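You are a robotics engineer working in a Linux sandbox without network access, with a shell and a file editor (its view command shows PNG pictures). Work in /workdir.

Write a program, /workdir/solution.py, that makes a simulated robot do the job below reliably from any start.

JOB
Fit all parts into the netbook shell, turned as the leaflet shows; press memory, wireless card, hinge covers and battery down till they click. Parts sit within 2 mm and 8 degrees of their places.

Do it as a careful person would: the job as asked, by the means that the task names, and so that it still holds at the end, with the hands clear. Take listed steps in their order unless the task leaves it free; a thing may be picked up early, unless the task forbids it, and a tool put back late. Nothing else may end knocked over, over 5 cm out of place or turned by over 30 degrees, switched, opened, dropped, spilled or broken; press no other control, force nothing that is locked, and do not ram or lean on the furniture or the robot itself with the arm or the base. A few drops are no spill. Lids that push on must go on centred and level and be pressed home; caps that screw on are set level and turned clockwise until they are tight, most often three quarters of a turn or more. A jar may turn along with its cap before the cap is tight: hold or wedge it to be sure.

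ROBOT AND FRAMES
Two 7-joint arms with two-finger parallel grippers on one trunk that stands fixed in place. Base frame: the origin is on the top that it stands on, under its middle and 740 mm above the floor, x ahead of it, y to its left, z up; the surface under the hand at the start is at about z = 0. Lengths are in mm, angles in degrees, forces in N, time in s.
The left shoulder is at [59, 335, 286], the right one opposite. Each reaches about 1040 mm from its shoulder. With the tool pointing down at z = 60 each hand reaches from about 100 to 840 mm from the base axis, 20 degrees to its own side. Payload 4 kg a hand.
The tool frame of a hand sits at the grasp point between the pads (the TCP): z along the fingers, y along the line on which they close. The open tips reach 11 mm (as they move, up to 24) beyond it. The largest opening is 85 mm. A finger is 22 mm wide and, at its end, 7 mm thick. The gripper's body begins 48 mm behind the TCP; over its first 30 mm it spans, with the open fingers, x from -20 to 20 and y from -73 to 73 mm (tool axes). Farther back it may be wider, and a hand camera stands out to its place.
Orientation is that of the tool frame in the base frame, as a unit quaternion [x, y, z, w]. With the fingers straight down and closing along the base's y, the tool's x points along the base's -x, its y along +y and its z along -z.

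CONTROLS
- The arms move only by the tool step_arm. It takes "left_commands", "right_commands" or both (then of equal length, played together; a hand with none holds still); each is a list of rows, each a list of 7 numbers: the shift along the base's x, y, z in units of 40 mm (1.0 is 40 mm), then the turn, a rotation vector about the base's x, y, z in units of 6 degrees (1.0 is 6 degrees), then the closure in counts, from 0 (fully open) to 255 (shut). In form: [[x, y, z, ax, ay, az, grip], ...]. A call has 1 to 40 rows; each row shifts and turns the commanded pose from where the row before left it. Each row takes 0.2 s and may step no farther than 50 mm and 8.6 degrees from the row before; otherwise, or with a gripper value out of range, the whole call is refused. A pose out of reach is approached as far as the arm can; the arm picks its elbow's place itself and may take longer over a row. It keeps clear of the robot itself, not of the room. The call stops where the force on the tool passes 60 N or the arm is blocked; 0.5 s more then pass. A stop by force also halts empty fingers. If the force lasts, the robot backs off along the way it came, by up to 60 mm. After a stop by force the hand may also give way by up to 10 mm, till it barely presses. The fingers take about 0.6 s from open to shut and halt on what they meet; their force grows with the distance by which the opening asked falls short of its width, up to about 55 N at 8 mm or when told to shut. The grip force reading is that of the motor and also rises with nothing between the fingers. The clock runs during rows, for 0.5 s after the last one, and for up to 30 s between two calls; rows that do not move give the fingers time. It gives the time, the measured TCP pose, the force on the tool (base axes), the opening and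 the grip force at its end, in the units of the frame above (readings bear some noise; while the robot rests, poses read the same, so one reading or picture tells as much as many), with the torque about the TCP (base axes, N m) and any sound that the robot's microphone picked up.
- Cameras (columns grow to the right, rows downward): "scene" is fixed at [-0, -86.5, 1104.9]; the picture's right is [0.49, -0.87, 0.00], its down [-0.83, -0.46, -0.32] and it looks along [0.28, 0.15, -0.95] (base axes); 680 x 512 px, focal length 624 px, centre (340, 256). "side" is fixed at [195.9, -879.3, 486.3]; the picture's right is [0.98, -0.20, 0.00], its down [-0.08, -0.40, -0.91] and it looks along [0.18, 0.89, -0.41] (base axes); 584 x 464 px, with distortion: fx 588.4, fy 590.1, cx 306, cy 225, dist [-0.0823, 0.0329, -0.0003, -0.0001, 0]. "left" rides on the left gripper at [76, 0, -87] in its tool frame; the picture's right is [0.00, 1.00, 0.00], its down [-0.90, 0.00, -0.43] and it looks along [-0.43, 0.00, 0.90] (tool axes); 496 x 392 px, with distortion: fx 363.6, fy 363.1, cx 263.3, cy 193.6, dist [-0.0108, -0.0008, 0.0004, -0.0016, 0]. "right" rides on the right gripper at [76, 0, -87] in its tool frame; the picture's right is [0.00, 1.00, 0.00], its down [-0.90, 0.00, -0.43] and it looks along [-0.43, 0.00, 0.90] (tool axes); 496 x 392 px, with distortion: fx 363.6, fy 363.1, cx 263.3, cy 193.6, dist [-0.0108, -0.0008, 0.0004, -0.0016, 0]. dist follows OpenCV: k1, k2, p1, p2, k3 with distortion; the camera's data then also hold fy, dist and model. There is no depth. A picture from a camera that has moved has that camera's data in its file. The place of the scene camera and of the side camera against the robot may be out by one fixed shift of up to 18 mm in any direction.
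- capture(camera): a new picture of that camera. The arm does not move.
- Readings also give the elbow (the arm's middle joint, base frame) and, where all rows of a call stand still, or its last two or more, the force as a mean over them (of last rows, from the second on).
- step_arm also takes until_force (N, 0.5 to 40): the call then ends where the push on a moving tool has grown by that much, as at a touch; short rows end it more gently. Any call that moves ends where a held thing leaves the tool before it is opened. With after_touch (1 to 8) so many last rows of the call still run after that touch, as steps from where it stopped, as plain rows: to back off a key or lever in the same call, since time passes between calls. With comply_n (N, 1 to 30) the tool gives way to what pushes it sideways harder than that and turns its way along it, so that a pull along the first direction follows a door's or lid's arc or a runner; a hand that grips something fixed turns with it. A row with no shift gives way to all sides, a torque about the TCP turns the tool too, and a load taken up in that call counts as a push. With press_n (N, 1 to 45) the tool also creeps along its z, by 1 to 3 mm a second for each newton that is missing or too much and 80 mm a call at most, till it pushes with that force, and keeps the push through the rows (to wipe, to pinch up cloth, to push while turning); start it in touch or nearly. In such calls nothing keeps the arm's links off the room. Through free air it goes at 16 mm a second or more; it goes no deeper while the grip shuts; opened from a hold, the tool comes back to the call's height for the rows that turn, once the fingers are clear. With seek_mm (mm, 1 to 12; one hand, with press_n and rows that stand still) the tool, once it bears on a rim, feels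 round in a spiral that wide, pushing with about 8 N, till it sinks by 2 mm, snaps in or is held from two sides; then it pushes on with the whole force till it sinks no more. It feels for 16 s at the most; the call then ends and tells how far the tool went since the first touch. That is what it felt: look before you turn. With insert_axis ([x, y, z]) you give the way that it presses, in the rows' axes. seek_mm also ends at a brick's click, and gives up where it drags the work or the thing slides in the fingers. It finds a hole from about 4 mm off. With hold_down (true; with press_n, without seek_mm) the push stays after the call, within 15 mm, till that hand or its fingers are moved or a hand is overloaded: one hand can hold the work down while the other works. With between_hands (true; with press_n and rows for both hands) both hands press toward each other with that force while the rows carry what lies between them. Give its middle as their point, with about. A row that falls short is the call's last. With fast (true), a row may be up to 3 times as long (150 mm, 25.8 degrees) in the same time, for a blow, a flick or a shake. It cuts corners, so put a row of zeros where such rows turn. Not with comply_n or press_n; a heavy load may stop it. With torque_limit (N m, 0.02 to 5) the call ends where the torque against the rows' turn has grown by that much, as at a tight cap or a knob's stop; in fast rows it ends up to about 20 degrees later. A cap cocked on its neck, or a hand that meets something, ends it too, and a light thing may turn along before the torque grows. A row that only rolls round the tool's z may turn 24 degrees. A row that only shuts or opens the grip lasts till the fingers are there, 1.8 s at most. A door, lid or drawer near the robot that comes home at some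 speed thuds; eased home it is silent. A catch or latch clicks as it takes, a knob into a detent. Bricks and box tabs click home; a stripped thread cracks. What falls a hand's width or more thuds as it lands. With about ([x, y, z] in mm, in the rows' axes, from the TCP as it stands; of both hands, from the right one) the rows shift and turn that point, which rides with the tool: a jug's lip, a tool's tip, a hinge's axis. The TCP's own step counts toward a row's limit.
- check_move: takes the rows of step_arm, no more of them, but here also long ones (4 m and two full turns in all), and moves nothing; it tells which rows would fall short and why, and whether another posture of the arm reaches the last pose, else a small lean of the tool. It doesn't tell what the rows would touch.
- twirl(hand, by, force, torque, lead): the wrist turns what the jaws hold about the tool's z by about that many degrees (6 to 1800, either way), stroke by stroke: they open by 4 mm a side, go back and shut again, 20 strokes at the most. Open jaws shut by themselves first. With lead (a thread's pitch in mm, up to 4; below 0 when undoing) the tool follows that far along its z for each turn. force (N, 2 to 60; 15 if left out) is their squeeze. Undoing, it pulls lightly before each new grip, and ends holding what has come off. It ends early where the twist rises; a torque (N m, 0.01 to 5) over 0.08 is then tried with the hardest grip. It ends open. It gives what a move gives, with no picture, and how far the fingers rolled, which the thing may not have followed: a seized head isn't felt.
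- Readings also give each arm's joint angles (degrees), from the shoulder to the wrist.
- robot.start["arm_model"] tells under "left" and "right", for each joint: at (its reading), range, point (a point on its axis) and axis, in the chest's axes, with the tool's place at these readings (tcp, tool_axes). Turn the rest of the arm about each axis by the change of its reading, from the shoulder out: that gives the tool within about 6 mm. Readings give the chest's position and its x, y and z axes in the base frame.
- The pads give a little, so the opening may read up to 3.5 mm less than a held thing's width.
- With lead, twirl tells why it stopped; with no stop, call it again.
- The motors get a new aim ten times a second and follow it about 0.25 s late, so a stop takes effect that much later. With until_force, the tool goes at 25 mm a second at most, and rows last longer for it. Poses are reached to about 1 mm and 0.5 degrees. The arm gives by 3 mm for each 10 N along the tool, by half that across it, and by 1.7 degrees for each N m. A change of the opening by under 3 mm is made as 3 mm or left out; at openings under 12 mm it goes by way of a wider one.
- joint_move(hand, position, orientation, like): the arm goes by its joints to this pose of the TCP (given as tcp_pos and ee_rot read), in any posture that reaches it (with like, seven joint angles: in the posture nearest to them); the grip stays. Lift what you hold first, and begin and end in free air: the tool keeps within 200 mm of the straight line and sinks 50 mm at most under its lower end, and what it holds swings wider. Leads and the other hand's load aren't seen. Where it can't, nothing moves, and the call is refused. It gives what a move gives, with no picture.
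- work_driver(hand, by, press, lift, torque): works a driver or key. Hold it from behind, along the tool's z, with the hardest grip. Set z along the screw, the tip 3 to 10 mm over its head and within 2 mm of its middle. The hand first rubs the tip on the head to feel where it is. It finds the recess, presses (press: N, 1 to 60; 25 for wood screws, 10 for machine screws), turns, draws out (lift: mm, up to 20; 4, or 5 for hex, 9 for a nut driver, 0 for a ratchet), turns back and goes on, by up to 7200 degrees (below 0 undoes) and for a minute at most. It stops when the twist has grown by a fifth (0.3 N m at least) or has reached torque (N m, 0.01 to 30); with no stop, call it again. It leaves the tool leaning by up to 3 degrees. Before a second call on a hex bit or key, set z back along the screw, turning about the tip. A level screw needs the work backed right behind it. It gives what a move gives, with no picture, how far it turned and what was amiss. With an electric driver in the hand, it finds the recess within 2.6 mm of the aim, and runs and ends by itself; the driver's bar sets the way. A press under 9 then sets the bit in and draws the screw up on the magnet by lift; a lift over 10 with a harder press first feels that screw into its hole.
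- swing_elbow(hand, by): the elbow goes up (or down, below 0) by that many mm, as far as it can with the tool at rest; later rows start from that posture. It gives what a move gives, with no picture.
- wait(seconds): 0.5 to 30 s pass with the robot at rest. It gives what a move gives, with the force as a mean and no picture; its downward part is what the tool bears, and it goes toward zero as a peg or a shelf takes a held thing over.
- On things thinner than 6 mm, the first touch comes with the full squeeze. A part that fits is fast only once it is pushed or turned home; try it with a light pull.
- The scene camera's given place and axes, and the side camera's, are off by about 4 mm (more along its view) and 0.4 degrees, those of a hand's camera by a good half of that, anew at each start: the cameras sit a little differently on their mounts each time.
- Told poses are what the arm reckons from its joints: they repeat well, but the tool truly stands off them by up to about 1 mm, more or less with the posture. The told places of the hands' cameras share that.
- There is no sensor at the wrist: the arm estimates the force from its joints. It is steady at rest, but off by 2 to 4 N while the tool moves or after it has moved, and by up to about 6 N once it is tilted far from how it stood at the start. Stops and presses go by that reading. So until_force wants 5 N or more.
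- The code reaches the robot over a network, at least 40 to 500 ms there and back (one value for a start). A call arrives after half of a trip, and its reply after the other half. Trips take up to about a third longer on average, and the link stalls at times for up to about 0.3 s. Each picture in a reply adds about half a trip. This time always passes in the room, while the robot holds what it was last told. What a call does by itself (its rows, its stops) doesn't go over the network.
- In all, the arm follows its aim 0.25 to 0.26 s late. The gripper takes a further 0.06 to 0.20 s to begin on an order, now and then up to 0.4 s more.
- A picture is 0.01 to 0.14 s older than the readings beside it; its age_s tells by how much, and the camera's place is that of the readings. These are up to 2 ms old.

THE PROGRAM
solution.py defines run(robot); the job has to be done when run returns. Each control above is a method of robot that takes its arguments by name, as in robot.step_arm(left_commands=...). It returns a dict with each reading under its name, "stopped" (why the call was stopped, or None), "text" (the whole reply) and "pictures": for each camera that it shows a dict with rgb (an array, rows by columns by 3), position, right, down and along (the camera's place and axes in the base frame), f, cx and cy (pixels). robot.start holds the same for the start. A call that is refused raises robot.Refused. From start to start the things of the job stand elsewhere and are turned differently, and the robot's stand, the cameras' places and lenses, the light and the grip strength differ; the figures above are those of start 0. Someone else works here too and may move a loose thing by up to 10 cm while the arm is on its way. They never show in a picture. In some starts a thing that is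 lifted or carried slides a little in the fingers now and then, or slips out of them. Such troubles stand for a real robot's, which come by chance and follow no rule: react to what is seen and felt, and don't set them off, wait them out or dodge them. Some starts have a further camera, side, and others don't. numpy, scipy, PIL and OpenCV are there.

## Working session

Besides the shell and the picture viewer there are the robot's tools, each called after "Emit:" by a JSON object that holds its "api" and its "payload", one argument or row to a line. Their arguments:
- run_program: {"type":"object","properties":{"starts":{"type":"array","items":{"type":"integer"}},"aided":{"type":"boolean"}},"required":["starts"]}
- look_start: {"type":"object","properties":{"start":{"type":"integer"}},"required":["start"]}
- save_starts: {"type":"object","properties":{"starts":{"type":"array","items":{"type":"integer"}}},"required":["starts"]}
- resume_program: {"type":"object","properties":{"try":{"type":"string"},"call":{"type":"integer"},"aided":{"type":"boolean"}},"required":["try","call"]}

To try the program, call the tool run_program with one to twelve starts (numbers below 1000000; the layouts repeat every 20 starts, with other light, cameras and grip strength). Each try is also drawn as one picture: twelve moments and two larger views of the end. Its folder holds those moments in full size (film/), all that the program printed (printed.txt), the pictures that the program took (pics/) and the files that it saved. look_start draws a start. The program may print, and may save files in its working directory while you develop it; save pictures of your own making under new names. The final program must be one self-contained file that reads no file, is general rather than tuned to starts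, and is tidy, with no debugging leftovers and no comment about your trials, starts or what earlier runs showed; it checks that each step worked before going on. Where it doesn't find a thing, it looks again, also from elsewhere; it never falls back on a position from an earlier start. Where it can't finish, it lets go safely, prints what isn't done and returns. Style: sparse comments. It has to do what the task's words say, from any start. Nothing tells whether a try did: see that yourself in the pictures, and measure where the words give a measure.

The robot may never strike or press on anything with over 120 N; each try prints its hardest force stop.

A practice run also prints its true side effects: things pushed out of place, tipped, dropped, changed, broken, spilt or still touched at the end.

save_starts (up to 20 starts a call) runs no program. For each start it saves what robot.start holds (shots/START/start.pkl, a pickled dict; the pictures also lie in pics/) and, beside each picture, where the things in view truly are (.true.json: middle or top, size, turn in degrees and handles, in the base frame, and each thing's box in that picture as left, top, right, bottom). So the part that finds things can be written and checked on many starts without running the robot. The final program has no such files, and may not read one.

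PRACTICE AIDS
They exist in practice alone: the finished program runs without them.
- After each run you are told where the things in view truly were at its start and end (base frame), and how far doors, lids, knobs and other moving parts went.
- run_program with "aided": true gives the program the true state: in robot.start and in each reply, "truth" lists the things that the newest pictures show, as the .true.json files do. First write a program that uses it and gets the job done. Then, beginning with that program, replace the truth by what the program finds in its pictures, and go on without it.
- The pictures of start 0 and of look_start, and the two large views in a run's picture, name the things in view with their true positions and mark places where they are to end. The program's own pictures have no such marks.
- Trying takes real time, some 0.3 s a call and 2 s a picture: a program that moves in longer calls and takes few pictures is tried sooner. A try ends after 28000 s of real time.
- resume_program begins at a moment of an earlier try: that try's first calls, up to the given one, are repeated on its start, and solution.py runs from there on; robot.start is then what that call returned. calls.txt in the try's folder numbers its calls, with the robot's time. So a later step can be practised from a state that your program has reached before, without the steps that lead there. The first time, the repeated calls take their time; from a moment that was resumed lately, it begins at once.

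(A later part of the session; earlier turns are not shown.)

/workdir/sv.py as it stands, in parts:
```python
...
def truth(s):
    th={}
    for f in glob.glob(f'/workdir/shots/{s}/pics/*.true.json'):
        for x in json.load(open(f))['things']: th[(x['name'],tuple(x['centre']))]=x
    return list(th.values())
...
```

```bash
cd /workdir && cat src/h_plan.py src/i_find.py src/i_search.py
```

```text
# ---------------------------------------------------------------- choosing a grasp and a place to set down

RELEASE = 1.7


class Grasp:
    """The tool turned by R on a grip, and shifted across it by offset; tips is where they first reach the faces."""

    def __init__(self, kind, grip, R, face, offset):
        self.R, self.width = R, grip.size[1]
        self.x, z = (face @ R[:, ::2] - [offset, 0]).T
        self.x, z = self.x[np.abs(self.x) <= 11], z[np.abs(self.x) <= 11]
        self.usable = len(z) > 0 and abs(self.x.mean()) < 6.5
        if self.usable:
            self.z = z - z.min() + 0.25
            self.tips = frame(R, grip.middle + R @ [offset, 0, z.min() - 0.25])
            self.deepest = min(10.0, self.z.max() + (1.3 if self.z.max() < 1.8 else 0.0))
            self.balance = apply(inv(self.tips), kind.model.middle)[0]
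            self.base = grip.cost

    def cost(self, depth):
        held = self.z <= depth
        bite = 2 * (depth - self.z[held].mean()) if held.any() else 0.0
        if bite < 0.9:
            return math.inf
        x = self.x[held]
        return (self.base + 7 / bite + 0.06 * abs(x.mean() - self.balance) + 0.08 * abs(x.mean())
                + 0.04 * max(0.0, 14 - np.ptp(x)))

    def tool(self, depth):
        return backed(self.tips, tip_reach(self.width) - depth)


@functools.lru_cache(maxsize=None)
def grasps_of(kind):
    """Lists of grasps, one list for each way of turning the tool."""
    families = []
    for grip in kind.grips:
        up = UP if abs(grip.axis[2]) < 0.5 else np.array([0.0, 1.0, 0.0])
        u, v = (np.linspace(0.25 - s / 2, s / 2 - 0.25, max(2, round(s / step))) for s, step in zip(grip.size[::2], (1, 0.5)))
        face = (u[:, None, None] * np.cross(grip.axis, up) + v[:, None] * up).reshape(-1, 3)
        for y, pitch in itertools.product((grip.axis, -grip.axis), np.arange(32) * 11.25):
            z = turn(pitch * y) @ -up
            families.append((np.c_[np.cross(y, z), y, z], grip, face))
    return families


def room(cloud, tips, width, spare, margin, inner):
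    """How much further the fingers, opened by spare a side, could go in before they met the cloud."""
    q = (cloud - tips[:3, 3]) @ tips[:3, :3]
    x, y = np.abs(q[:, 0]), np.abs(q[:, 1]) - width / 2
    beyond = y - spare - 7 - margin
    lift = np.where((beyond > 0) | (x > 11 + margin), 13 + np.maximum(beyond, 0) / 0.64, 0)
    return (q[:, 2] + lift)[(y > inner) & (beyond < 23) & (x < 13 + margin)].min(initial=99.0)


class Plan:
    """Take the thing with hand, the tool at grasp in its frame, and bring it to target; seat is None on a detour."""

    def __init__(self, cost, hand, family, grasp, width, spare, target, seat):
        self.cost, self.hand, self.family, self.grasp = cost, hand, family, grasp
        self.width, self.spare, self.target, self.seat = width, spare, target, seat


class Planner:
    OFFSETS = (0, 2, -2, 4, -4, 6, -6, 9, -9, 12, -12, 14.5, -14.5)

    def __init__(self, bench, hands, thing, banned):
        self.bench, self.hands, self.thing, self.banned = bench, hands, thing, banned
        self.kind = thing.kind
        self.heights = bench.heights(thing)
        self.around = bench.cloud(thing.middle, self.kind.model.radius + 42, thing)
        self.own = thing.cloud()
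        self.families = grasps_of(self.kind)
        self.picks = functools.lru_cache(maxsize=None)(self.picks)
        self.strains = {}

    def rough_tool(self, family, pose):
        R, grip, _ = self.families[family]
        return pose @ backed(frame(R, grip.middle), tip_reach(grip.size[1]))

    def strain(self, hand, T):
        key = hand.side, (T.round(2) + 0.0).tobytes()
        if key not in self.strains:
            self.strains[key] = max(hand.strain(T), hand.strain(backed(T, 30))) + (1.0 if hand.parked else 0.0)
        return self.strains[key]

    def clear(self, T):
        return self.bench.headroom(self.heights, [T, backed(T, 30), raised(T, 30)], WRIST.cloud) > 4

    def picks(self, family):
        """For one way of turning the tool: each grasp with the depth that the fingers reach, their spare and its cost."""
        R, grip, face = self.families[family]
        found = []
        for offset in self.OFFSETS:
            grasp = Grasp(self.kind, grip, R, face, offset)
            if not grasp.usable:
                continue
            tips = self.thing.pose @ grasp.tips
            for spare, margin, cost in ((4.0, 1.5, 0.0), (2.5, 1.0, 0.7), (1.7, 0.5, 1.6)):
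                depth = min(grasp.deepest, room(self.around, tips, grasp.width, spare, margin, -margin) - 0.4,
                            room(self.own, tips, grasp.width, spare, margin, 0.5) - 0.4)
                if grasp.cost(depth) < math.inf:
                    found.append((grasp, depth, spare, cost))
                if depth == grasp.deepest:
                    break
        return found

    def best_grasp(self, family, target, cloud, drop):
        """The cheapest grasp of a family that has room both where the thing lies and at target."""
        best, there = None, {}
        for grasp, depth, spare, cost in self.picks(family):
            if grasp not in there:
                there[grasp] = room(cloud, target @ grasp.tips, grasp.width, RELEASE, 0.6, -0.6) - 0.5
            depth = min(depth, max(there[grasp], min(2.0, there[grasp] + drop)))
            cost += grasp.cost(depth) + 2 * max(0.0, depth - there[grasp])
            if cost < (best[0] if best else math.inf):
                best = cost, grasp.tool(depth), grasp.width, spare
        if best and self.clear(self.thing.pose @ best[1]) and self.clear(target @ best[1]):
            return best
        return None

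    def choose(self, options, cloud_at, seat):
        best = None
        for cost, hand, family, target in sorted(options, key=lambda option: option[0])[:400]:
            if best and cost + 0.7 >= best.cost:
                break
            found = self.best_grasp(family, target, cloud_at(target), 1.2 if seat else 0.0)
            if found and (not best or cost + found[0] < best.cost):
                best = Plan(cost + found[0], hand, family, *found[1:], target, seat)
        return best

    def takes(self, most_lean):
        """Each hand and family with which the thing is in reach where it lies, and the cost of that."""
        for family in range(len(self.families)):
            T = self.rough_tool(family, self.thing.pose)
            if lean_of(T) < most_lean and abs(T[2, 1]) < 0.62:
                for hand in self.hands:
                    if (hand.side, family) not in self.banned and self.strain(hand, T) < math.inf:
                        yield hand, family, self.strain(hand, T) + lean_of(T) / 15 + self.families[family][1].cost

    def straight(self, seat):
        """The best plan that takes the thing right to its seat, or None."""
        options, targets = [], seat.poses()
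        for hand, family, cost in self.takes(42):
            winding = hand.posture(self.rough_tool(family, self.thing.pose))[3]
            for target in targets:
                if (target[2, :3] @ self.families[family][0][:, 2]) < -0.92:
                    T = self.rough_tool(family, target)
                    more = self.strain(hand, T) + lean_of(T) / 7
                    if more < math.inf:
                        options.append((cost + more + abs(hand.posture(T)[3] - winding) / 200, hand, family, target))
        cloud = self.bench.cloud(apply(targets[0], self.kind.model.middle), self.kind.model.radius + 42, self.thing)
        return self.choose(options, lambda target: cloud, seat)

    def outcome(self, family):
        """The cost and the tool's pitch with which the thing is best set down in this grasp, upright if it can be."""
        options = [(math.inf, 0.0)]
        for pitch in np.arange(-3, 5) * 11.25:
            rest, fall = self.kind.resting(self.families[family][0] @ tool_turn(0, pitch)[2])
            if fall < (24 if rest[2] > 0.9 else 13):
                options.append((25 * (1 - rest[2]) + abs(pitch) / 15 + fall / 5, pitch))
        return min(options)

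    def detour(self, seat):
        """The best plan that sets the thing down in a free spot, from where it is easier to fit; or None."""
        spots = {hand: free_spots(self.bench, self.heights, self.hands, hand, self.thing, seat) for hand in self.hands}
        takes = []
        for hand, family, cost in self.takes(52):
            more, pitch = self.outcome(family)
            if more < math.inf and spots[hand]:
                takes.append((cost + more + spots[hand][0][0], hand, family, pitch, cost + more))
        options = []
        takes = (take for take in sorted(takes, key=lambda take: take[0])
                 if any(self.clear(self.thing.pose @ pick[0].tool(pick[1])) for pick in self.picks(take[2])[:2]))
        for _, hand, family, pitch, cost in itertools.islice(takes, 12):
            for (more, spot), yaw in itertools.product(spots[hand], range(0, 360, 30)):
                target = lying(self.kind, tool_turn(yaw, pitch) @ self.families[family][0].T, spot)
                more += self.strain(hand, self.rough_tool(family, target)) + 2 * norm(turn_of(
                    seat.nearest(target)[:3, :3] @ target[:3, :3].T)) / 180
                if more < math.inf:
                    options.append((cost + more, hand, family, target))
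        cloud = functools.lru_cache(maxsize=None)(
            lambda x, y: self.bench.cloud(np.array([x, y, 0]), self.kind.model.radius + 42, self.thing))
        return self.choose(options, lambda target: cloud(*apply(target, self.kind.model.middle)[:2].round()), None)


def lying(kind, R, spot):
    """The pose turned by R in which the middle is over spot and the lowest corner level with it."""
    p = spot - R @ kind.model.middle
    p[2] = spot[2] - (kind.model.corners @ R[2]).min()
    return frame(R, p)


def free_spots(bench, heights, hands, hand, thing, seat):
    """A few flat, free spots that hand reaches, each with a cost that is low where the way on to the seat is easy."""
    def strain(arm, p):
        span = np.linalg.norm(p + UP * (arm.wrist + 25) - arm.shoulder, axis=-1)
        return (np.maximum(0, span - 560) + np.maximum(0, 380 - span)) / 50 + np.where((span > 700) | (span < 270), 50, 0)

    levels = bench.table + np.array([MAT_THICKNESS, 0.0])
    free = np.array([ndimage.distance_transform_edt(np.abs(heights - level) < 1) for level in levels]) * bench.CELL
    p = np.dstack([bench.grid, levels[free.argmax(0)]])
    goal, need = seat.poses()[0][:3, 3], thing.kind.model.radius + 12
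    cost = (strain(hand, p) + np.min([strain(arm, p) + strain(arm, goal) for arm in hands], 0) + free.argmax(0)
            + np.maximum(0, need + 70 - free.max(0)) / 30 + np.linalg.norm(p - goal, axis=-1) / 300)
    cost[(free.max(0) < need) | (np.linalg.norm(p - thing.middle, axis=-1) < 30)] = math.inf
    spots = []
    while len(spots) < 4 and cost.min() < 50:
        ij = np.unravel_index(cost.argmin(), cost.shape)
        spots.append((cost[ij], p[ij]))
        cost[np.linalg.norm(p - p[ij], axis=-1) < 70] = math.inf
    return spots

# ---------------------------------------------------------------- finding the shell and the mat; calibrating a camera

def own_fingers(view):
    return [(fingers(round(view.width)), view.tool, 1.0)]


def mosaic(bench, views, height, layer_of):
    """Per cell of the bench: the mean of what the views show there at this height, or 0."""
    points = np.dstack([bench.grid, np.full(bench.SHAPE, bench.table + height)])
    total, count = np.zeros(bench.SHAPE), np.zeros(bench.SHAPE)
    for view in views:
        values, shown = view.pick(layer_of(view), points)
        total += shown * values
        count += shown
    return total / np.maximum(count, 1)


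def bluish(rgb):
    return rgb[..., 1:].mean(-1) > 1.35 * rgb[..., 0] + 3


def blue_map(bench, views):
    return mosaic(bench, views, MAT_THICKNESS, lambda view: 2.0 * bluish(view.image) - 1)


def best_match(bench, values, pattern, yaws):
    """Where values are 1 on a pattern's first area and -1 on its second; a score of 2 is a perfect match."""
    half = round(260 / bench.CELL)
    spots = bench.CELL * (np.moveaxis(np.indices((2 * half + 1,) * 2), 0, -1) - half)
    best = -math.inf, None
    for yaw in yaws:
        high, low = pattern(*np.moveaxis(spots @ rz(yaw)[:2, :2], -1, 0))
        score = cv2.filter2D(values.astype(np.float32), -1, high / high.sum() - low / low.sum(), borderType=cv2.BORDER_CONSTANT)
        ij = np.unravel_index(score.argmax(), score.shape)
        if score[ij] > best[0]:
            best = score[ij], flat(*bench.grid[ij], bench.table, yaw)
    return best


def guess_shell(bench, views):
    """Where a gap in the blue is most like the shell's outline."""
    def outline(x, y):
        beyond = np.maximum(np.abs(x) - SHELL.model.high[0], np.abs(y) - SHELL.model.high[1])
        return (beyond > 3) & (beyond < 25), beyond < -3

    return raised(best_match(bench, blue_map(bench, views), outline, range(-180, 0, 5))[1], MAT_THICKNESS)


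def fit_shell(guess, views):
    """The better fit of the shell's two ways round."""
    return max((fit_edges(SHELL.model, guess @ flat(0, 0, 0, yaw), views, (8, 5, 3, 1.5, 1), (8, 8, 2, 0.1, 0.1, 4),
                          own_fingers) for yaw in (0, 180)), key=lambda fit: fit.score)


def find_mat(bench, views, shell):
    blue = ndimage.binary_opening(blue_map(bench, views) > 0, iterations=2)
    labels = ndimage.label(ndimage.binary_dilation(blue, iterations=3))[0] * blue
    near = blue & (np.linalg.norm(bench.grid - shell[:2, 3], axis=-1) < 200)
    cells = bench.grid[labels == np.bincount(labels[near]).argmax()]
    middle, size, yaw = cv2.minAreaRect(cells.astype(np.float32))
    pose = flat(*middle, bench.table, yaw + 90 * (size[0] < size[1]))
    if pose[:2, 1] @ shell[:2, 1] < 0:
        pose = pose @ flat(0, 0, 0, 180)
    return fit_edges(MAT.model, pose, views, (8, 4, 2, 1), (8, 8, 0.01, 0.01, 0.01, 2), own_fingers).pose


def white_balance(views, shell):
    """The gain that gives the mat round the shell its usual colour."""
    ring = apply(shell, np.c_[np.vstack([circle(0, 0, d, 200) for d in (340, 400, 460, 520)]), np.zeros(800)])
    colours = np.vstack([colour[shown] for colour, shown in (view.pick(view.rgb, ring) for view in views)]).astype(float)
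    return COLOURS[STUFFS.index('mat')] / np.median(colours[bluish(colours)], 0)


PADS = Model(pad_solids(85.1), 1.5)


def calibrate(views, shell):
    """Where the camera sits on its tool, from pictures of the shell and of the open finger pads; and the shell's pose."""
    fits = [fit_edges(SHELL.model, shell, [view], (7, 4, 2, 1), (4, 4, 4, 0.3, 0.3, 0.5), own_fingers) for view in views]
    seen = [(view.tool, inv(view.camera) @ fit.pose) for view, fit in zip(views, fits) if fit.score > 0.35]
    starts = itertools.product((-3, 3), (-2.5, 2.5), (-7, -3.5, 0, 3.5, 7))
    view, pads = max(((view, fit_edges(PADS, nudged(view.tool, [*start, 0, 0, 0]), [view], (8, 5, 3, 1.5, 1), (3, 3, 3, 0.3, 0.3, 0.3)))
                      for start, view in zip(starts, itertools.cycle(views[:3]))), key=lambda pair: pair[1].score)
    pads = inv(view.camera) @ pads.pose

    def misfit(x):
        mount, place = nudged(MOUNT, x[:6]), nudged(shell, x[6:])
        errors = [twist_between(tool, place @ inv(mount @ T)) / [0.3, 0.3, 0.3, 0.05, 0.05, 0.05] for tool, T in seen]
        return np.concatenate(errors + [x[:6] / [3, 3, 3, 0.3, 0.3, 0.3], x[6:] / 30, (mount @ pads)[:3, 3] / [0.5, 0.2, 0.15]])

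    r = least_squares(misfit, np.zeros(12), loss='soft_l1')
    note('calib', r.x, r.fun[-3:], [round(f.score, 2) for f in fits], np.abs(r.fun[:-15]).max())
    return nudged(MOUNT, r.x[:6]), nudged(shell, r.x[6:])


# ---------------------------------------------------------------- finding parts

class Sighting:
    """A guess at a thing, with how well its colours and its edges agree with the pictures."""

    def __init__(self, kind, pose, edges, views):
        self.kind, self.pose, self.edges, self.views = kind, pose, edges, views
        self.middle = apply(self.pose, kind.model.middle)
        self.judge()

    def judge(self):
        model = self.kind.model
        gained, area = colour_match(model, self.pose[None], self.views, 1500)
        self.colours = gained[0] / max(area[0], 1.0)
        spill = []
        for view in self.views:
            wide = max(4, round(4 * view.f[0] / norm(self.middle - view.camera[:3, 3])))
            at = np.flatnonzero(view.silhouette(model, self.pose, wide) & ~view.silhouette(model, self.pose, 1) & view.open)
            spill += list(np.maximum(view.news(np.bincount(model.skin_stuffs).argmax(), at), 0))
        self.spill = np.mean(spill or [0])
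        rest, fall = self.kind.resting(self.pose[2, :3])
        self.quality = self.colours + self.edges - 1.5 * self.spill - 0.04 * (fall > 0.5) - 0.05 * (rest[2] < 0.9)
        self.merit = (self.quality - 0.4 * (len(self.views) < 2)) * (area[0] / len(self.views)) ** 0.2


def colour_match(model, poses, views, most):
    """Per pose: the area in which the model accounts for the pictures better than what is known, and its whole area."""
    step = max(1, len(model.skin) // most)
    points = np.c_[model.skin, np.ones(len(model.skin))][::step].T.astype(np.float32)
    faces = (model.normals * model.areas[:, None] * step)[::step].T.astype(np.float32)
    gained, area = np.zeros(len(poses)), np.zeros(len(poses))
    for view in views:
        A = (inv(view.camera) @ poses).astype(np.float32)
        to_eye = -unit(np.einsum('njk,nj->nk', A[:, :3, :3], A[:, :3, 3])).astype(np.float32)
        at = view.index(*(A[:, k] @ points for k in range(3)))
        weight = np.maximum(to_eye @ faces, 0) * view.open.take(at)
        gained += (weight * view.news(model.skin_stuffs[::step], at)).sum(1)
        area += weight.sum(1)
    return gained, area


def poses_from(kind, states, table):
    """A state is x, y, the lowest corner's height, the yaw, the tilt about x and y, and the number of the rest."""
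    model = kind.model
    rests = np.array([turn_onto(rest, UP) for rest in kind.rests])[states[:, 6].astype(int)]
    tilts, yaws = (Rotation.from_rotvec(v, degrees=True) for v in (states[:, [4, 5, 5]] * [1, 1, 0], np.outer(states[:, 3], UP)))
    poses = np.tile(np.eye(4), (len(states), 1, 1))
    poses[:, :3, :3] = R = (tilts * yaws).as_matrix() @ rests
    poses[:, :2, 3] = states[:, :2] - (R @ model.middle)[:, :2]
    poses[:, 2, 3] = table + states[:, 2] - (R[:, 2] @ model.corners.T).min(1)
    return poses


def rough_poses(kind, spot, spread, views, table, rng):
    """Poses near spot whose colours match well: half of them lying flat, half tilted, on each of the kind's rests."""
    n, kept, tries = 500, 6, 14
    tilt = 16 if kind.model.radius < 45 else 7
    groups = np.array(list(itertools.product(range(len(kind.rests)), (0, 1))))
    rest, tilted = np.repeat(groups, n, 0).T
    N = len(rest)
    states = np.c_[rng.normal(spot[:2], spread, (N, 2)), rng.choice([0, 8, 8, 15], N), rng.uniform(0, 360, N),
                   rng.normal(0, tilt, (N, 2)) * tilted[:, None], rest]
    scores = colour_match(kind.model, poses_from(kind, states, table), views, 120)[0]
    best = (np.argsort(-scores.reshape(-1, n))[:, :kept] + n * np.arange(len(groups))[:, None]).ravel()
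    states, tilted = states[best], tilted[best]
    for scale in np.geomspace(1, 0.1, 11):
        steps = rng.normal(0, scale, (len(states), tries, 7)) * [spread / 2 + 1, spread / 2 + 1, 4, 14, tilt / 2, tilt / 2, 0]
        steps *= rng.random(steps.shape) < 0.6
        steps[:, :, 4:6] *= tilted[:, None, None]
        steps[:, 0] = 0
        trials = states[:, None] + steps
        trials[..., 2] = np.clip(trials[..., 2], 0, 32)
        trials[..., 4:6] = np.clip(trials[..., 4:6], -40, 40)
        scores = colour_match(kind.model, poses_from(kind, trials.reshape(-1, 7), table), views, 260)[0].reshape(-1, tries)
        states, scores = trials[np.arange(len(states)), scores.argmax(1)], scores.max(1)
    poses, found = poses_from(kind, states, table), []
    leading = (scores.reshape(-1, kept) == scores.reshape(-1, kept).max(1, keepdims=True)).ravel()
    for k in np.lexsort([-scores, ~leading]):
        if scores[k] > 0.7 * scores.max() and not any(
                tilted[k] == t and kind.apart(poses[k], T) < 2.5 + kind.model.radius / 12 for T, t in found):
            found.append((poses[k], tilted[k]))
    return found


def best_views(views, spot, radius, most=4):
    """The views that show spot best, from sides that differ."""
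    shown = {view: view.shows(spot, radius) for view in views}
    left, chosen = [view for view in views if shown[view] > 0.5], []

    def cost(view):
        way = spot - view.camera[:3, 3]
        alike = [max(0.0, 1 - norm(unit(way) - unit(spot - other.camera[:3, 3])) / 0.4) for other in chosen]
        return norm(way) / 300 + 2 * unit(way)[2] + sum(alike) - 4 * shown[view]

    while left and len(chosen) < most:
        chosen.append(min(left, key=cost))
        left.remove(chosen[-1])
    return chosen


def sightings(bench, kind, spot, spread, views, most):
    """The likely poses of a thing of this kind near spot, best first."""
    fits = []
    for T, tilted in rough_poses(kind, spot, spread, views, bench.table, bench.rng)[:most]:
        slack = stiffness_in(T, apply(T, kind.model.middle), (3, 3, 3, *[8 if tilted else 0.02] * 2, 8))
        fits.append(fit_edges(kind.model, T, views, (5, 3, 1.5, 1)[kind.model.radius < 30:], slack, bench.screens(kind, T)))
    length = max([1] + [fit.count for fit in fits])
    found = [Sighting(kind, fit.pose, 0.3 + (fit.score - 0.3) * fit.count / length, views) for fit in fits]
    return sorted(found, key=lambda sighting: -sighting.quality)


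def likely_spots(bench, kind, views, count):
    """Places where the views show unaccounted colours in about the amounts that this kind has."""
    model = kind.model
    areas = np.bincount(model.skin_stuffs, model.areas * np.maximum(model.normals[:, 2], 0))
    stuffs = np.flatnonzero(areas > 0.04 * areas.sum())
    points = np.dstack([bench.grid, np.full(bench.SHAPE, bench.table + 6 + 0.7 * model.high[2])])
    news, seen = np.zeros((len(stuffs) + 1, *bench.SHAPE)), np.zeros(bench.SHAPE)
    for view in views:
        at = view.find(points)
        shown = view.open.take(at)
        weight = unit(points[shown] - view.camera[:3, 3])[:, 2] ** 6
        news[:, shown] += weight * np.vstack([np.maximum(view.news(stuffs[:, None], at[shown]), 0), view.known.take(at[shown])])
        seen[shown] += weight
    news /= seen + 0.2
    side = 2 * round(max(model.size[:2]) / 2 / bench.CELL) + 1
    inner, outer = (ndimage.uniform_filter(news, (1, n, n)) * (n * bench.CELL) ** 2 for n in (side, side + 6))
    clear = (outer - inner)[-1] / (((side + 6) ** 2 - side ** 2) * bench.CELL ** 2)
    score = np.minimum(inner[:-1], areas[stuffs, None, None]).sum(0) / areas[stuffs].sum() * clear ** 2
    score = ndimage.uniform_filter(score, max(1, side // 3))
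    spots = []
    while len(spots) < count and score.max() > 0.03:
        spots.append(points[np.unravel_index(score.argmax(), score.shape)])
        score[np.linalg.norm(points - spots[-1], axis=-1) < 0.8 * model.radius + 9] = 0
    return spots


def detect(bench, wanted, views):
    """Adds to the bench as many of the wanted kinds as the views show, the big ones first."""
    wanted = list(wanted)
    for least in (60, 25, 0):
        kinds = list(dict.fromkeys(kind for kind in wanted if kind.model.radius > least))
        if not kinds:
            continue
        for view in views:
            view.account(bench.things)
        found = []
        for kind in kinds:
            for spot in likely_spots(bench, kind, views, wanted.count(kind) + 4):
                chosen = best_views(views, spot, 0.8 * kind.model.radius + 5)
                if chosen:
                    found += sightings(bench, kind, spot, 3 + kind.model.radius / 7, chosen, 6)[:1]
        while found:
            best = max(found, key=lambda sighting: sighting.merit)
            found.remove(best)
            good = best.kind in wanted and best.quality > 0.6 and best.colours > 0.2
            note('  seen' if good else '  not', best.kind.name, best.middle, 'c%.2f e%.2f s%.2f q%.2f' % (best.colours, best.edges, best.spill, best.quality), len(best.views))
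            if good:
                wanted.remove(best.kind)
                bench.things.append(Thing(best.kind, best.pose))
                rivals = [s for s in found if norm(s.middle - best.middle) < s.kind.model.radius + best.kind.model.radius]
                for view in {view for rival in rivals for view in rival.views}:
                    view.account(bench.things)
                for rival in rivals:
                    rival.judge()
        wanted = [kind for kind in wanted if kind not in kinds]


# ---------------------------------------------------------------- finding out where the room is free

def see_through(view, bench):
    """The pixels that show only the table and known things."""
    view.account(bench.things)
    strange = view.known < 0.72
    per_mm = view.f[0] / (view.camera[2, 3] - bench.table)
    for thing in bench.things:
        if thing.kind is not MAT:
            strange &= ~view.silhouette(thing.kind.model, thing.pose, round(2.5 * per_mm))
    strange = cv2.morphologyEx(strange.astype(np.uint8), cv2.MORPH_OPEN, disc(round(3.2 * per_mm)))
    return (cv2.morphologyEx(strange, cv2.MORPH_CLOSE, disc(5)) == 0) & view.open


def carved(bench, views):
    """Per cell: the height up to which something unknown may stand on it."""
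    ground = bench.ground().ravel()
    places, hull = bench.grid.reshape(-1, 2), np.full(ground.shape, UNSEEN)
    for view in views:
        clear, cells = see_through(view, bench), np.flatnonzero(np.linalg.norm(places - view.camera[:2, 3], axis=1) < 700)
        for level in np.r_[0:40:4, 40:UNSEEN:12]:
            cells = cells[hull[cells] > ground[cells] + level]
            free = cells[clear.take(view.find(np.c_[places[cells], ground[cells] + level]))]
            hull[free] = ground[free] + level if level else bench.table
    return hull.reshape(bench.SHAPE)


def leaflet_ramp(bench, views, shell):
    """The heights of the leaflet that leans back behind the shell, or 0; views from the side would look under it."""
    def foot(x, y):
        return (np.abs(x) < 210) & (y > 0) & (y < 30), (np.abs(x) < 245) & (y > -25) & (y < 30) & ((y < 0) | (np.abs(x) > 220))

    strange = mosaic(bench, views, 0.0, lambda view: 1.0 - 2.0 * see_through(view, bench))
    strange[np.linalg.norm(bench.grid - apply(shell, [0, 200, 0])[:2], axis=-1) > 400] = 0
    score, guess = best_match(bench, strange, foot, yaw_of(shell) + np.arange(-16, 17, 2))
    if score < 1.0:
        return np.zeros(bench.SHAPE)
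    fit = fit_edges(LEAFLET, guess, views, (8, 4, 2), (8, 8, 0.1, 1, 0.1, 3), own_fingers)
    note('leaflet', score, fit.score, twist_between(shell, guess)[[0, 1, 5]], twist_between(shell, fit.pose))
    x, y = np.moveaxis((bench.grid - fit.pose[:2, 3]) @ fit.pose[:2, :2], -1, 0)
    return np.where((np.abs(x) < LEAFLET.high[0] + 5) & (y > -6) & (y < 300), np.clip(8 + 2.1 * y, 5, UNSEEN), 0)
```

```bash
cd /workdir && cat src/j_job.py body_survey.py body.py sv.py s6.py
```

```text
# ---------------------------------------------------------------- the job

class Job:
    def __init__(self, robot):
        self.robot = robot
        self.hands = [Hand(robot, side) for side in ('left', 'right')]
        self.bench = Bench([(hand.shoulder, 55, 360) for hand in self.hands] + [(np.zeros(3), 48, 900)])
        for hand in self.hands:
            hand.bench = self.bench
        self.shell = Seat(SHELL, None, 0, 0, 0, 0)
        self.seats = leaflet_seats(self.shell)

    def use(self, hand):
        for other in self.hands:
            if other is not hand:
                other.park()
        return hand

    def glance(self, point, distance, seen=(), side=None, goal=None):
        """A picture of point by the hand that has it easiest, and would go on to goal most easily."""
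        def effort(hand):
            spans = [norm(p + UP * hand.wrist - hand.shoulder) for p in (point, goal) if p is not None]
            return sum(max(0, span - 640) + max(0, 330 - span) for span in spans) + 60 * hand.parked

        for hand in sorted(self.hands, key=effort):
            if next(hand.viewpoints(point, distance, seen, side), None) is not None:
                view = self.use(hand).glance(point, distance, seen, side)
                if view:
                    return view
        return None

    def screens(self, thing):
        """What may hide thing's edges, each with the distance behind an edge within which it spoils that edge."""
        below = [self.shell.thing] + ([thing.seat.on.thing] if thing.seat and thing.seat.on else [])

        def listed(view):
            found = [(fingers(round(view.width)), view.tool, 1.0)]
            eye = view.camera[:3, 3]
            for other in self.bench.things:
                a, b = thing.middle - eye, other.middle - eye
                if (other is not thing and other.kind is not MAT and norm(unit(a) - unit(b))
                        < thing.kind.model.radius / norm(a) + other.kind.model.radius / norm(b)):
                    found.append((other.kind.model, other.pose, -0.5 if other in below else 2.0))
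            return found
        return listed

    def refit(self, thing, views, spreads, slack, pose=None):
        pose = thing.pose if pose is None else pose
        return fit_edges(thing.kind.model, pose, views, spreads, slack, self.screens(thing))

    def put(self, thing, pose):
        """Notes a new pose, for thing and for all that is seated on it."""
        change = pose @ inv(thing.pose)
        thing.pose = pose
        for other in self.bench.things:
            if other.seat and other.seat.on and other.seat.on.thing is thing:
                self.put(other, change @ other.pose)

    def track(self, seat, views, coarse=False):
        """Refits the shell, and what bears seat; tells whether they are where they were thought to be."""
        shell = self.shell.thing
        fit = self.refit(shell, views, (6, 3, 1.5, 1) if coarse else (2, 1), (4, 4, 0.4, 0.1, 0.1, 2))
        note('shell', fit, shell.pose)
        if fit.score < 0.35:
            return False
        self.put(shell, fit.pose)
        if seat.on is not self.shell:
            base = seat.on.thing
            fit = self.refit(base, views, (2, 1), (0.4, 0.4, 0.2, 0.2, 0.2, 20 / base.kind.model.radius))
            note('base', fit, base.pose)
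            self.put(base, fit.pose)
        return True

    def take(self, thing, plan):
        """Picks thing up. Returns 'held', or 'barred' if the arm can't do this plan, or 'lost'."""
        hand = self.use(plan.hand)
        hand.open_to(plan.width + 2 * plan.spare)
        tool, end = thing.pose @ plan.grasp, plan.target @ plan.grasp
        before = hand.lifted(backed(tool, 30), thing.middle[2] + 22)
        if not hand.travel(before) or not hand.can([backed(tool, 15), tool, raised(tool, 30), raised(end, 30), end]):
            return 'barred'
        tag('pregrasp')
        self.views.append(hand.look())
        fit = self.refit(thing, self.views[-1:], (3, 1.5, 1), (1, 1, 1, 2, 2, 2))
        note('pregrasp', fit, thing.pose)
        if fit.score < 0.3:
            return 'lost'
        fit = self.refit(thing, self.views, (1.5, 1), (1, 1, 1, 2, 2, 2))
        note('all', fit, thing.pose)
        thing.pose = fit.pose
        tool = thing.pose @ plan.grasp
        near = backed(tool, max(0.0, -apply(inv(tool), thing.kind.model.corners)[:, 2].min() + tip_reach(plan.width)) + 3)
        hand.move(hand.command_for(backed(near, 6)), hand.command_for(near), step=12)
        for _ in range(3):
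            if norm(hand.pose[:3, 3] - near[:3, 3]) < 0.5:
                break
            hand.home_in(near)
        hand.move(hand.command_for(tool), step=3, until_force=8)
        if abs(hand.pose[2, 3] - tool[2, 3]) > 0.35:
            hand.move(hand.command_for(tool), step=3, until_force=8)
        note('at grasp', twist_between(tool, hand.pose))
        hand.jaws(plan.width - 6)
        hold = inv(hand.pose) @ thing.pose
        if not -4.5 < hand.width - plan.width < 1.5:
            hand.jaws(plan.width + 2 * plan.spare)
            hand.move(backed(hand.goal, 30), step=15)
            return 'lost'
        planned = inv(plan.grasp)
        hold[:3, :3] = turn_onto(hold[:3, :3] @ planned[1, :3], [0, 1, 0]) @ hold[:3, :3]
        middle = apply(plan.grasp, [0, 0, tip_reach(plan.width)])
        hold[:3, 3] = apply(inv(hand.pose) @ thing.pose, middle) * [1, 0, 1] - hold[:3, :3] @ middle
        hand.held, hand.hold = thing, hold
        thing.seat = None
        up = hand.lifted(hand.goal)
        hand.move(raised(hand.goal, 6), up, step=12)
        return 'held'

    def in_hand(self, hand, view, coarse=False):
        """Refits the held thing's pose in the fingers; returns the fit's score."""
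        thing = hand.held
        slack = stiffness_in(hand.hold, [0, 0, tip_reach(hand.width)], (2, 0.3, 0.5, 0.7, 2, 0.7))
        thing.pose = view.tool @ hand.hold
        fit = self.refit(thing, [view], (5, 2.5, 1.2, 1) if coarse else (2, 1), slack)
        note('in hand', fit, thing.pose)
        thing.pose, hand.hold = fit.pose, inv(view.tool) @ fit.pose
        return fit.score

    def let_go(self, hand, width):
        thing = hand.held
        hand.move(frame(hand.goal[:3, :3], [*hand.goal[:2, 3], hand.pose[2, 3] - 0.3]), rest=0)
        thing.pose = hand.pose @ hand.hold
        hand.jaws(width + 2 * RELEASE)
        hand.held = None
        away = backed(hand.goal, 14)
        hand.move(away, hand.lifted(away), step=12)

    def set_down(self, hand, plan):
        kind = hand.held.kind
        end = plan.target @ inv(hand.hold)
        hand.travel(hand.lifted(end))
        hand.move(raised(end, 5), step=15)
        hand.move(hand.command_for(raised(end, -1.5)), step=2, until_force=7)
        self.let_go(hand, plan.width)

    def insert(self, hand, plan):
        seat, thing = plan.seat, hand.held

        def end():
            return seat.nearest(plan.target if seat.kind.turns else thing.pose) @ inv(hand.hold)

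        thing.pose = plan.target
        if not hand.travel(hand.lifted(end())):
            return False
        tag('carry')
        view = hand.look()
        self.in_hand(hand, view, True)
        self.track(seat, [view], True)
        hover = seat.rim + 1.5
        hand.move(hand.command_for(raised(end(), hover + 6)), hand.command_for(raised(end(), hover)), step=12)
        for attempt in range(3):
            for _ in range(5):
                tag('hover')
                view = hand.look()
                self.in_hand(hand, view)
                self.track(seat, [view])
                corners = apply(hand.hold, thing.kind.model.corners)
                off = apply(hand.pose, corners) - apply(raised(end(), hover), corners)
                note('off', off.mean(0), np.abs(off).max(0))
                if np.linalg.norm(off[:, :2], axis=1).max() < 0.35:
                    break
                hand.home_in(raised(end(), hover))
            hand.move(hand.command_for(raised(end(), -1.5)), step=2, until_force=9)
            short = hand.pose[2, 3] - end()[2, 3]
            note('down', hand.pose[:3, 3] - end()[:3, 3], hand.force)
            tag('down'); view = hand.look(); keep = hand.hold; self.in_hand(hand, view); hand.hold = keep
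            if short < 1.5:
                break
            if attempt < 2:
                hand.move(raised(hand.goal, hover - short + 7), raised(hand.goal, hover - short + 1), step=6)
        self.let_go(hand, plan.width)
        thing.seat = seat
        seat.thing = thing
        return True

    def press(self, hand, seat):
        thing = seat.thing
        top = apply(thing.pose, [0, 0, thing.kind.model.high[2]])
        R = min((tool_turn(yaw_of(thing.pose) + k) for k in (0, 180)), key=lambda R: norm(turn_of(R @ hand.goal[:3, :3].T)))
        tool = frame(R, top + UP * tip_reach(0))
        hand.open_to(0)
        hand.travel(hand.lifted(tool))
        hand.move(raised(tool, 5), step=12)
        hand.move(hand.command_for(raised(tool, 0.5)), step=3)
        hand.heard = ''
        for k in range(9):
            hand.move(raised(hand.goal, -2), rest=2)
            note('press', hand.pose[2, 3] - tool[2, 3], hand.force)
            if 'click' in hand.heard:
                break
        hand.move(raised(hand.goal, 12), hand.lifted(raised(hand.goal, 12)), step=12)

    def check(self, seat):
        thing = seat.thing
        tag('check')
        views = [self.glance(thing.middle, 150 + thing.kind.model.radius)]
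        views.append(self.glance(thing.middle, 150 + thing.kind.model.radius, views))
        self.track(seat, views, True)
        place = seat.nearest(thing.pose)
        fit = self.refit(thing, views, (4, 2, 1), (2, 2, 2, 3, 3, 3), place)
        note('CHECK ' + thing.kind.name, fit, place)
        thing.pose = fit.pose

    def fill(self, seat):
        banned = set()
        for attempt in range(4):
            goal = seat.poses()[0][:3, 3]
            thing = min((t for t in self.bench.things if t.kind is seat.kind and not t.seat), key=lambda t: norm(t.middle - goal))
            self.inspect(thing, goal)
            for _ in range(6):
                planner = Planner(self.bench, self.hands, thing, banned)
                plan = planner.straight(seat) or planner.detour(seat)
                note('PLAN', thing.kind.name, plan and (plan.hand.side, round(plan.cost, 1), plan.width, plan.spare, 'seat' if plan.seat else plan.target[:3, 3], plan.grasp[:3, 3], lean_of(thing.pose @ plan.grasp), lean_of(plan.target @ plan.grasp)))
                if not plan:
                    return
                result = self.take(thing, plan)
                note('take', result)
                if result != 'barred':
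                    break
                banned.add((plan.hand.side, plan.family))
            if result != 'held':
                banned.add((plan.hand.side, plan.family))
                continue
            if not plan.seat:
                self.set_down(plan.hand, plan)
                continue
            self.insert(plan.hand, plan)
            self.check(seat)
            if seat.kind.clicks:
                self.press(plan.hand, seat)
                self.check(seat)
            return
import traceback
def run(robot):
    global SPY
    SPY=robot=Spy(robot)
    try:
        j=Job(robot);b=j.bench;views=[]
        tag('first')
        for inward in (20,70,-30):
            views+=[v for v in [h.peek(inward) for h in j.hands] if v]
            sc,G=guess_shell(b,views);f=fit_shell(G,views);note('guess',sc,G[:3,3],yaw_of(G),f.score,f.pose[:3,3],yaw_of(f.pose))
            if sc>1.3 and f.score>.3: break
        j.shell.thing=Thing(SHELL,f.pose);b.things=[j.shell.thing];b.add_wall(f.pose)
        tag('over');v=j.glance(G[:3,3],420,side=UP);f=fit_shell(G,[v]);note('over',f.score,f.pose[:3,3],yaw_of(f.pose));S=j.shell.thing.pose=f.pose
        for h in sorted(j.hands,key=lambda h:h.parked):
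            j.use(h);b.hull=np.maximum(b.posts,UNSEEN);tag('survey');todo=[]
            for x,y in itertools.product((-330,-110,110,330),(-250,-60,120)):
                p=apply(S,[x,y,0])
                if min(j.hands,key=lambda a:abs(norm((p-a.shoulder)[:2])-400)) is h: todo.append(p)
            while todo:
                todo.sort(key=lambda p:-norm(p-h.pose[:3,3]));p=todo.pop();t=time.time()
                v=h.glance(p,420,side=UP);note('survey',apply(inv(S),p),v is not None)
            q=apply(inv(S),np.dstack([b.grid,b.hull]))
            hull=np.maximum(b.posts,np.where((abs(q[...,0]-15)<215)&(q[...,1]>170),np.minimum(280,(q[...,1]-168)*2),30))
            b.hull=np.maximum(hull,np.where((abs(q[...,0])>400)|(q[...,1]>300),285,0))
            tag('calib');seen=[]
            for k in range(4):
                v=h.glance(S[:3,3],290,seen)
                if v: seen.append(v)
            h.mount,T=calibrate(seen,S);note('shell',T[:3,3],yaw_of(T),tilt_of(T))
    except Exception: note(traceback.format_exc());print('EXC')
    finally: robot.save()
import traceback
NAMES={'green main board':BOARD,'coin cell':COIN,'copper heat sink':SINK,'flat fan':FAN,'port board':PORT,'flash drive':DRIVE,'card reader':READER,'charging inlet':INLET,'netbook speaker':SPEAKER,'drive buffer':BUFFER,'lid hinge':HINGE,'blue memory module':MEMORY,'wireless card':WIRELESS,'hinge cover':COVER}
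def centred(kind,R,c): return frame(R,np.array(c,float)-R@kind.model.middle)
class Aided(Job):
    def inspect(self,thing,goal):
        tag('inspect');d=150+thing.kind.model.radius
        self.views=[self.glance(thing.middle,d,goal=goal)];self.views.append(self.glance(thing.middle,d,self.views,goal=goal))
        seeds=[thing.pose]
        if getattr(thing,'tilt',0)>3: seeds=[centred(thing.kind,turn(thing.tilt*rz(a)[:,0])@thing.pose[:3,:3],thing.middle) for a in range(0,360,30)]
        if thing.kind in(COVER,): seeds=[centred(thing.kind,rz(a)@thing.pose[:3,:3],thing.middle) for a in range(0,180,20)]
        thing.tilt=0
        fit=max((self.refit(thing,self.views,(6,3,1.5,1),(3,3,3,6,6,6),T) for T in seeds),key=lambda f:f.score)
        note('inspect '+thing.kind.name,fit,thing.pose);thing.pose=fit.pose
def run(robot):
    global SPY
    SPY=robot=Spy(robot)
    try:
        j=Aided(robot);b=j.bench
        for h,m in zip(j.hands,MOUNTS):h.mount=np.array(m)
        S=flat(352.8,.3,8,-90);j.shell.thing=Thing(SHELL,S);b.things=[j.shell.thing,Thing(mat_kind(700,310),flat(331.5,-5,0,-90))]
        for t in robot.start['truth']:
            k=NAMES[t['name']];th=Thing(k,centred(k,rz(t['yaw']),t['centre']));th.tilt=t['tilt'];b.things.append(th)
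        b.things+=[Thing(COVER,flat(115.4,122.2,0,0)),Thing(COVER,flat(137.5,-294.8,0,0)),Thing(BATTERY,flat(193.1,45,8,-99.4))]
        b.things+=[Thing(STRIP,flat(419.4,297,8,0)),Thing(STRIP,flat(419.7,213.4,8,0))]
        j.seats=j.seats[8:]
        q=apply(inv(S),np.dstack([b.grid,b.hull]))
        b.hull=np.maximum(b.hull,np.where((abs(q[...,0]-15)<215)&(q[...,1]>170),np.minimum(280,(q[...,1]-168)*2),0))
        b.hull=np.maximum(b.hull,np.where((q[...,0]>440)|(q[...,1]>300),200,0))
        b.hull=np.maximum(b.hull,np.where(b.grid[...,0]<20,2,0))
        for t in b.things:
            if getattr(t,'tilt',0)>3 and t.kind is HINGE: j.inspect(t,None)
        for seat in j.seats:
            note('=====',seat.kind.name)
            try: j.fill(seat)
            except Exception: note(traceback.format_exc());print('EXC')
    except Exception: note(traceback.format_exc());print('EXC')
    finally: robot.save()
MOUNTS=[[[-0.0014140547558910662, -0.9038006532861135, -0.4279513752387547, 72.96990796915746], [0.9999987191162393, -0.0009571416706293211, -0.0012828272304134735, -0.285054201954014], [0.0007498099946568117, -0.42795264107073394, 0.9038008490732653, -85.67966928570748], [0.0, 0.0, 0.0, 1.0]], [[-0.0009802959595649943, -0.9020371315375542, -0.43165733209032026, 76.98124914707361], [0.9999994916467073, -0.0009861625610902418, -0.0002102135343174174, -1.2504635226776561], [-0.0002360638866214639, -0.4316573187273725, 0.9020376397151822, -88.53632083068295], [0.0, 0.0, 0.0, 1.0]]]
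from dev import *
def note(*a): pass
def tag(t): pass
RUN={**{s:11 for s in [0,2,3,4,5,6,7,8,9]},**{s:12 for s in [1,10,11,12,13,14,16,17,18,19]},15:10}
def shots(s): return load(RUN[s],s)
import os
cal=pickle.load(open('/workdir/cal.pkl','rb'))
gains=pickle.load(open('/workdir/gains.pkl','rb'))
NAMES={'green main board':BOARD,'coin cell':COIN,'copper heat sink':SINK,'flat fan':FAN,'port board':PORT,'flash drive':DRIVE,'card reader':READER,'charging inlet':INLET,'netbook speaker':SPEAKER,'drive buffer':BUFFER,'lid hinge':HINGE,'blue memory module':MEMORY,'wireless card':WIRELESS,'hinge cover':COVER}
def centred(kind,R,c): return frame(R,np.array(c,float)-R@kind.model.middle)
def truth(s):
    th={}
    for f in glob.glob(f'/workdir/shots/{s}/pics/*.true.json'):
        for x in json.load(open(f))['things']: th[(x['name'],tuple(x['centre']))]=x
    return list(th.values())
def views(s):
    V=[]
    for c in shots(s):
        v=View(c,cal[s][0][c['hand']],c['width'] or 85,gains[s,int(c['hand']=='left')]);v.tag=c['tag'];v.g=gains[s,int(c['hand']=='left')];v.hand=c['hand'];V.append(v)
    return V
def rays_of(v,uv):
    K=np.array([[v.f[0],0,v.c[0]],[0,v.f[1],v.c[1]],[0,0,1.]])
    n=cv2.undistortPoints(np.array(uv,float).reshape(-1,1,2),K,np.array(v.dist)).reshape(-1,2)
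    return unit(np.c_[n,np.ones(len(n))])@v.camera[:3,:3].T
def render(v,model,T):
    m=v.silhouette(model,T,1);vv,uu=np.nonzero(m);out=np.full(m.shape,-1);nz=np.zeros(m.shape)
    if len(vv):
        A=inv(T);d,st,n=model.cast(apply(A,v.camera[:3,3]),rays_of(v,np.c_[uu,vv])@A[:3,:3].T);out[vv,uu]=st;nz[vv,uu]=n@T[2,:3]
    return out,nz
def crop(v,p,r=30,n=200,gain=1.0):
    c=v.project(np.array(p,float));R=r*v.f[0]/norm(p-v.camera[:3,3]);f=n/2/R
    im=(v.rgb*getattr(v,'g',1)*gain).clip(0,255).astype(np.uint8)[:,:,::-1]
    return cv2.warpAffine(np.ascontiguousarray(im),np.array([[f,0,n/2-f*c[0]],[0,f,n/2-f*c[1]]]),(n,n),flags=cv2.INTER_CUBIC)
from sv import *
import dev
LOG=[]
def note(*a): LOG.append(a)
dev.note=note
def work(s):
    t0=time.time();V=views(s);b=Bench([]);S=cal[s][1][0];LOG.clear()
    M=find_mat(b,[v for v in V if v.tag=='survey'],S);b.things=[Thing(SHELL,S),Thing(MAT,M)]
    wanted=[x.kind for x in leaflet_seats(None)]+[STRIP,STRIP,PAD]
    detect(b,wanted,V)
    out=['== %d mat %s t%.0f'%(s,twist_between(S,M)[[0,1,5]],time.time()-t0)]
    left=list(b.things[2:])
    for t in truth(s):
        k=NAMES[t['name']];c=[x for x in left if x.kind is k]
        x=min(c,key=lambda x:norm(x.middle-t['centre']),default=None)
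        if x is None or norm(x.middle-t['centre'])>15: out.append('  MISSING %s %s tilt %d'%(k.name,t['centre'],t['tilt']));continue
        left.remove(x);e=x.middle-t['centre'];dy=wrap(yaw_of(x.pose)-t['yaw'],360/k.turns) if k.turns else 0
        if norm(e)>4.5 or abs(tilt_of(x.pose)-t['tilt'])>6 and not k.flips and k is not INLET or abs(dy)>6 and k is not INLET: out.append('  off %s %s yaw %.0f tilt %.0f/%d'%(k.name,e.round(1),dy,tilt_of(x.pose),t['tilt']))
    out.append('  rest: '+'; '.join('%s %s t%.0f'%(x.kind.name[-7:],x.middle.round(),tilt_of(x.pose)) for x in left))
    seen=[a for a in LOG if a[0]=='  seen'];nots=[a for a in LOG if a[0]=='  not' and float(a[3].split()[0][1:])>.2]
    q=lambda a:float(a[3].split('q')[1])
    out.append('  weakest '+'; '.join('%s %s'%(a[1],a[3]) for a in sorted(seen,key=q)[:2])+' | best rejected '+'; '.join('%s %s %s'%(a[1],a[2].round(),a[3]) for a in sorted(nots,key=q)[-2:]))
    pickle.dump(([(x.kind.name,x.pose) for x in b.things],LOG),open(f'v/det{s}.pkl','wb'))
    return '\n'.join(out)
if __name__=='__main__':
    import multiprocessing as mp
    with mp.Pool(2) as p:
        for o in p.imap(work,[int(a) for a in sys.argv[1:]] or range(20)): print(o,flush=True)
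```

```bash
cd /workdir && df -h . | tail -1; du -sh runs; ls runs/011_start2 runs/011_start2/pics | head -24; grep pic runs/011_start2/log.txt | head -4; sed -n 1,25p dev.py; python3 - <<'E'
from sv import *
seen=set()
for t in truth(0):
    if t['name'] not in seen: seen.add(t['name']); print(t['name'],t['size'],t['centre'][2])
E
```

```text
/dev/vda        252G  2.6G   79G   4% /
1.1G	runs
runs/011_start2:
calls.txt
film
film.png
log.txt
pics
printed.txt
shots.pkl
solution.py

runs/011_start2/pics:
000_left.json
000_left.png
000_right.json
000_right.png
000_scene.json
000_scene.png
000_side.json
000_side.png
003_left.json
003_left.png
006_right.json
006_right.png
013_left.json
  #3 pic 0 left first
  #6 pic 1 right first
  #11 pic 2 left over
  #14 pic 3 left survey
import sys,glob,pickle,json,time
sys.path.insert(0,'/workdir')
from geo import tile,ortho,proj,tri,onz
for f in sorted(glob.glob('/workdir/src/*.py')):
    exec(compile(open(f).read(),f,'exec'))
np.set_printoptions(precision=2,suppress=True,linewidth=170)
def load(run,start='*'): return pickle.load(open(glob.glob(f'/workdir/runs/{run:03d}_start{start}')[0]+'/shots.pkl','rb'))
def draw(view,items,scale=3,crop=None,screens=None,rot=True):
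    im=cv2.resize(view.rgb[:,:,::-1],None,fx=scale,fy=scale,interpolation=cv2.INTER_CUBIC);pts=[]
    for model,T in items:
        o=Outline(view,model,T,3,screens(view) if screens else (),most=3000)
        if not len(o.points): continue
        off,w,J=o.match(T,1.2);pts.append(o.uv)
        for uv,ww in zip(o.uv,w/np.where(o.crease,.5,1)):
            p=((uv+.5)*scale-.5)*8
            cv2.circle(im,(int(p[0]),int(p[1])),8,(0,255,0) if ww>.4 else (255,0,255),-1,cv2.LINE_AA,3)
    if crop and pts:
        p=np.vstack(pts);c=(p.min(0)+p.max(0))/2*scale;r=max((p.max(0)-p.min(0)).max()*scale*.62,20)
        f=crop/2/r;im=cv2.warpAffine(im,np.array([[f,0,crop/2-f*c[0]],[0,f,crop/2-f*c[1]]]),(crop,crop),flags=cv2.INTER_LINEAR)
    elif crop: im=cv2.resize(im,(crop,crop))
    return cv2.rotate(im,cv2.ROTATE_180) if rot else im
def shape_fit(build,par,free,obs,spreads=(3,2,1.2,.8,.8),sig=None,screens=None,pprior=3.0,verbose=True):
    """obs: list of [view,T]; each view gets its own pose with prior sig about its T."""
    par=dict(par);p0=dict(par);Ts=[T for v,T in obs];sig=np.diag(1/np.square(sig if sig is not None else [.7,.7,.7,.15,.15,.15]))
    V=lambda p:np.vstack([s.points for s in build(p)])
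green main board [140.0, 86.0, 15.0] 16.0
coin cell [24.0, 24.0, 5.0] 18.0
copper heat sink [58.0, 34.0, 12.0] 14.0
flat fan [45.0, 45.0, 11.0] 14.0
port board [44.0, 34.0, 12.0] 19.0
flash drive [54.0, 39.0, 10.0] 13.0
card reader [36.0, 24.0, 11.0] 14.0
charging inlet [18.0, 14.0, 15.0] 16.0
netbook speaker [20.0, 28.0, 15.0] 8.0
drive buffer [11.0, 11.0, 13.0] 15.0
lid hinge [24.0, 36.0, 18.0] 14.0
blue memory module [68.0, 30.0, 4.0] 17.0
wireless card [30.0, 27.0, 4.0] 17.0
```

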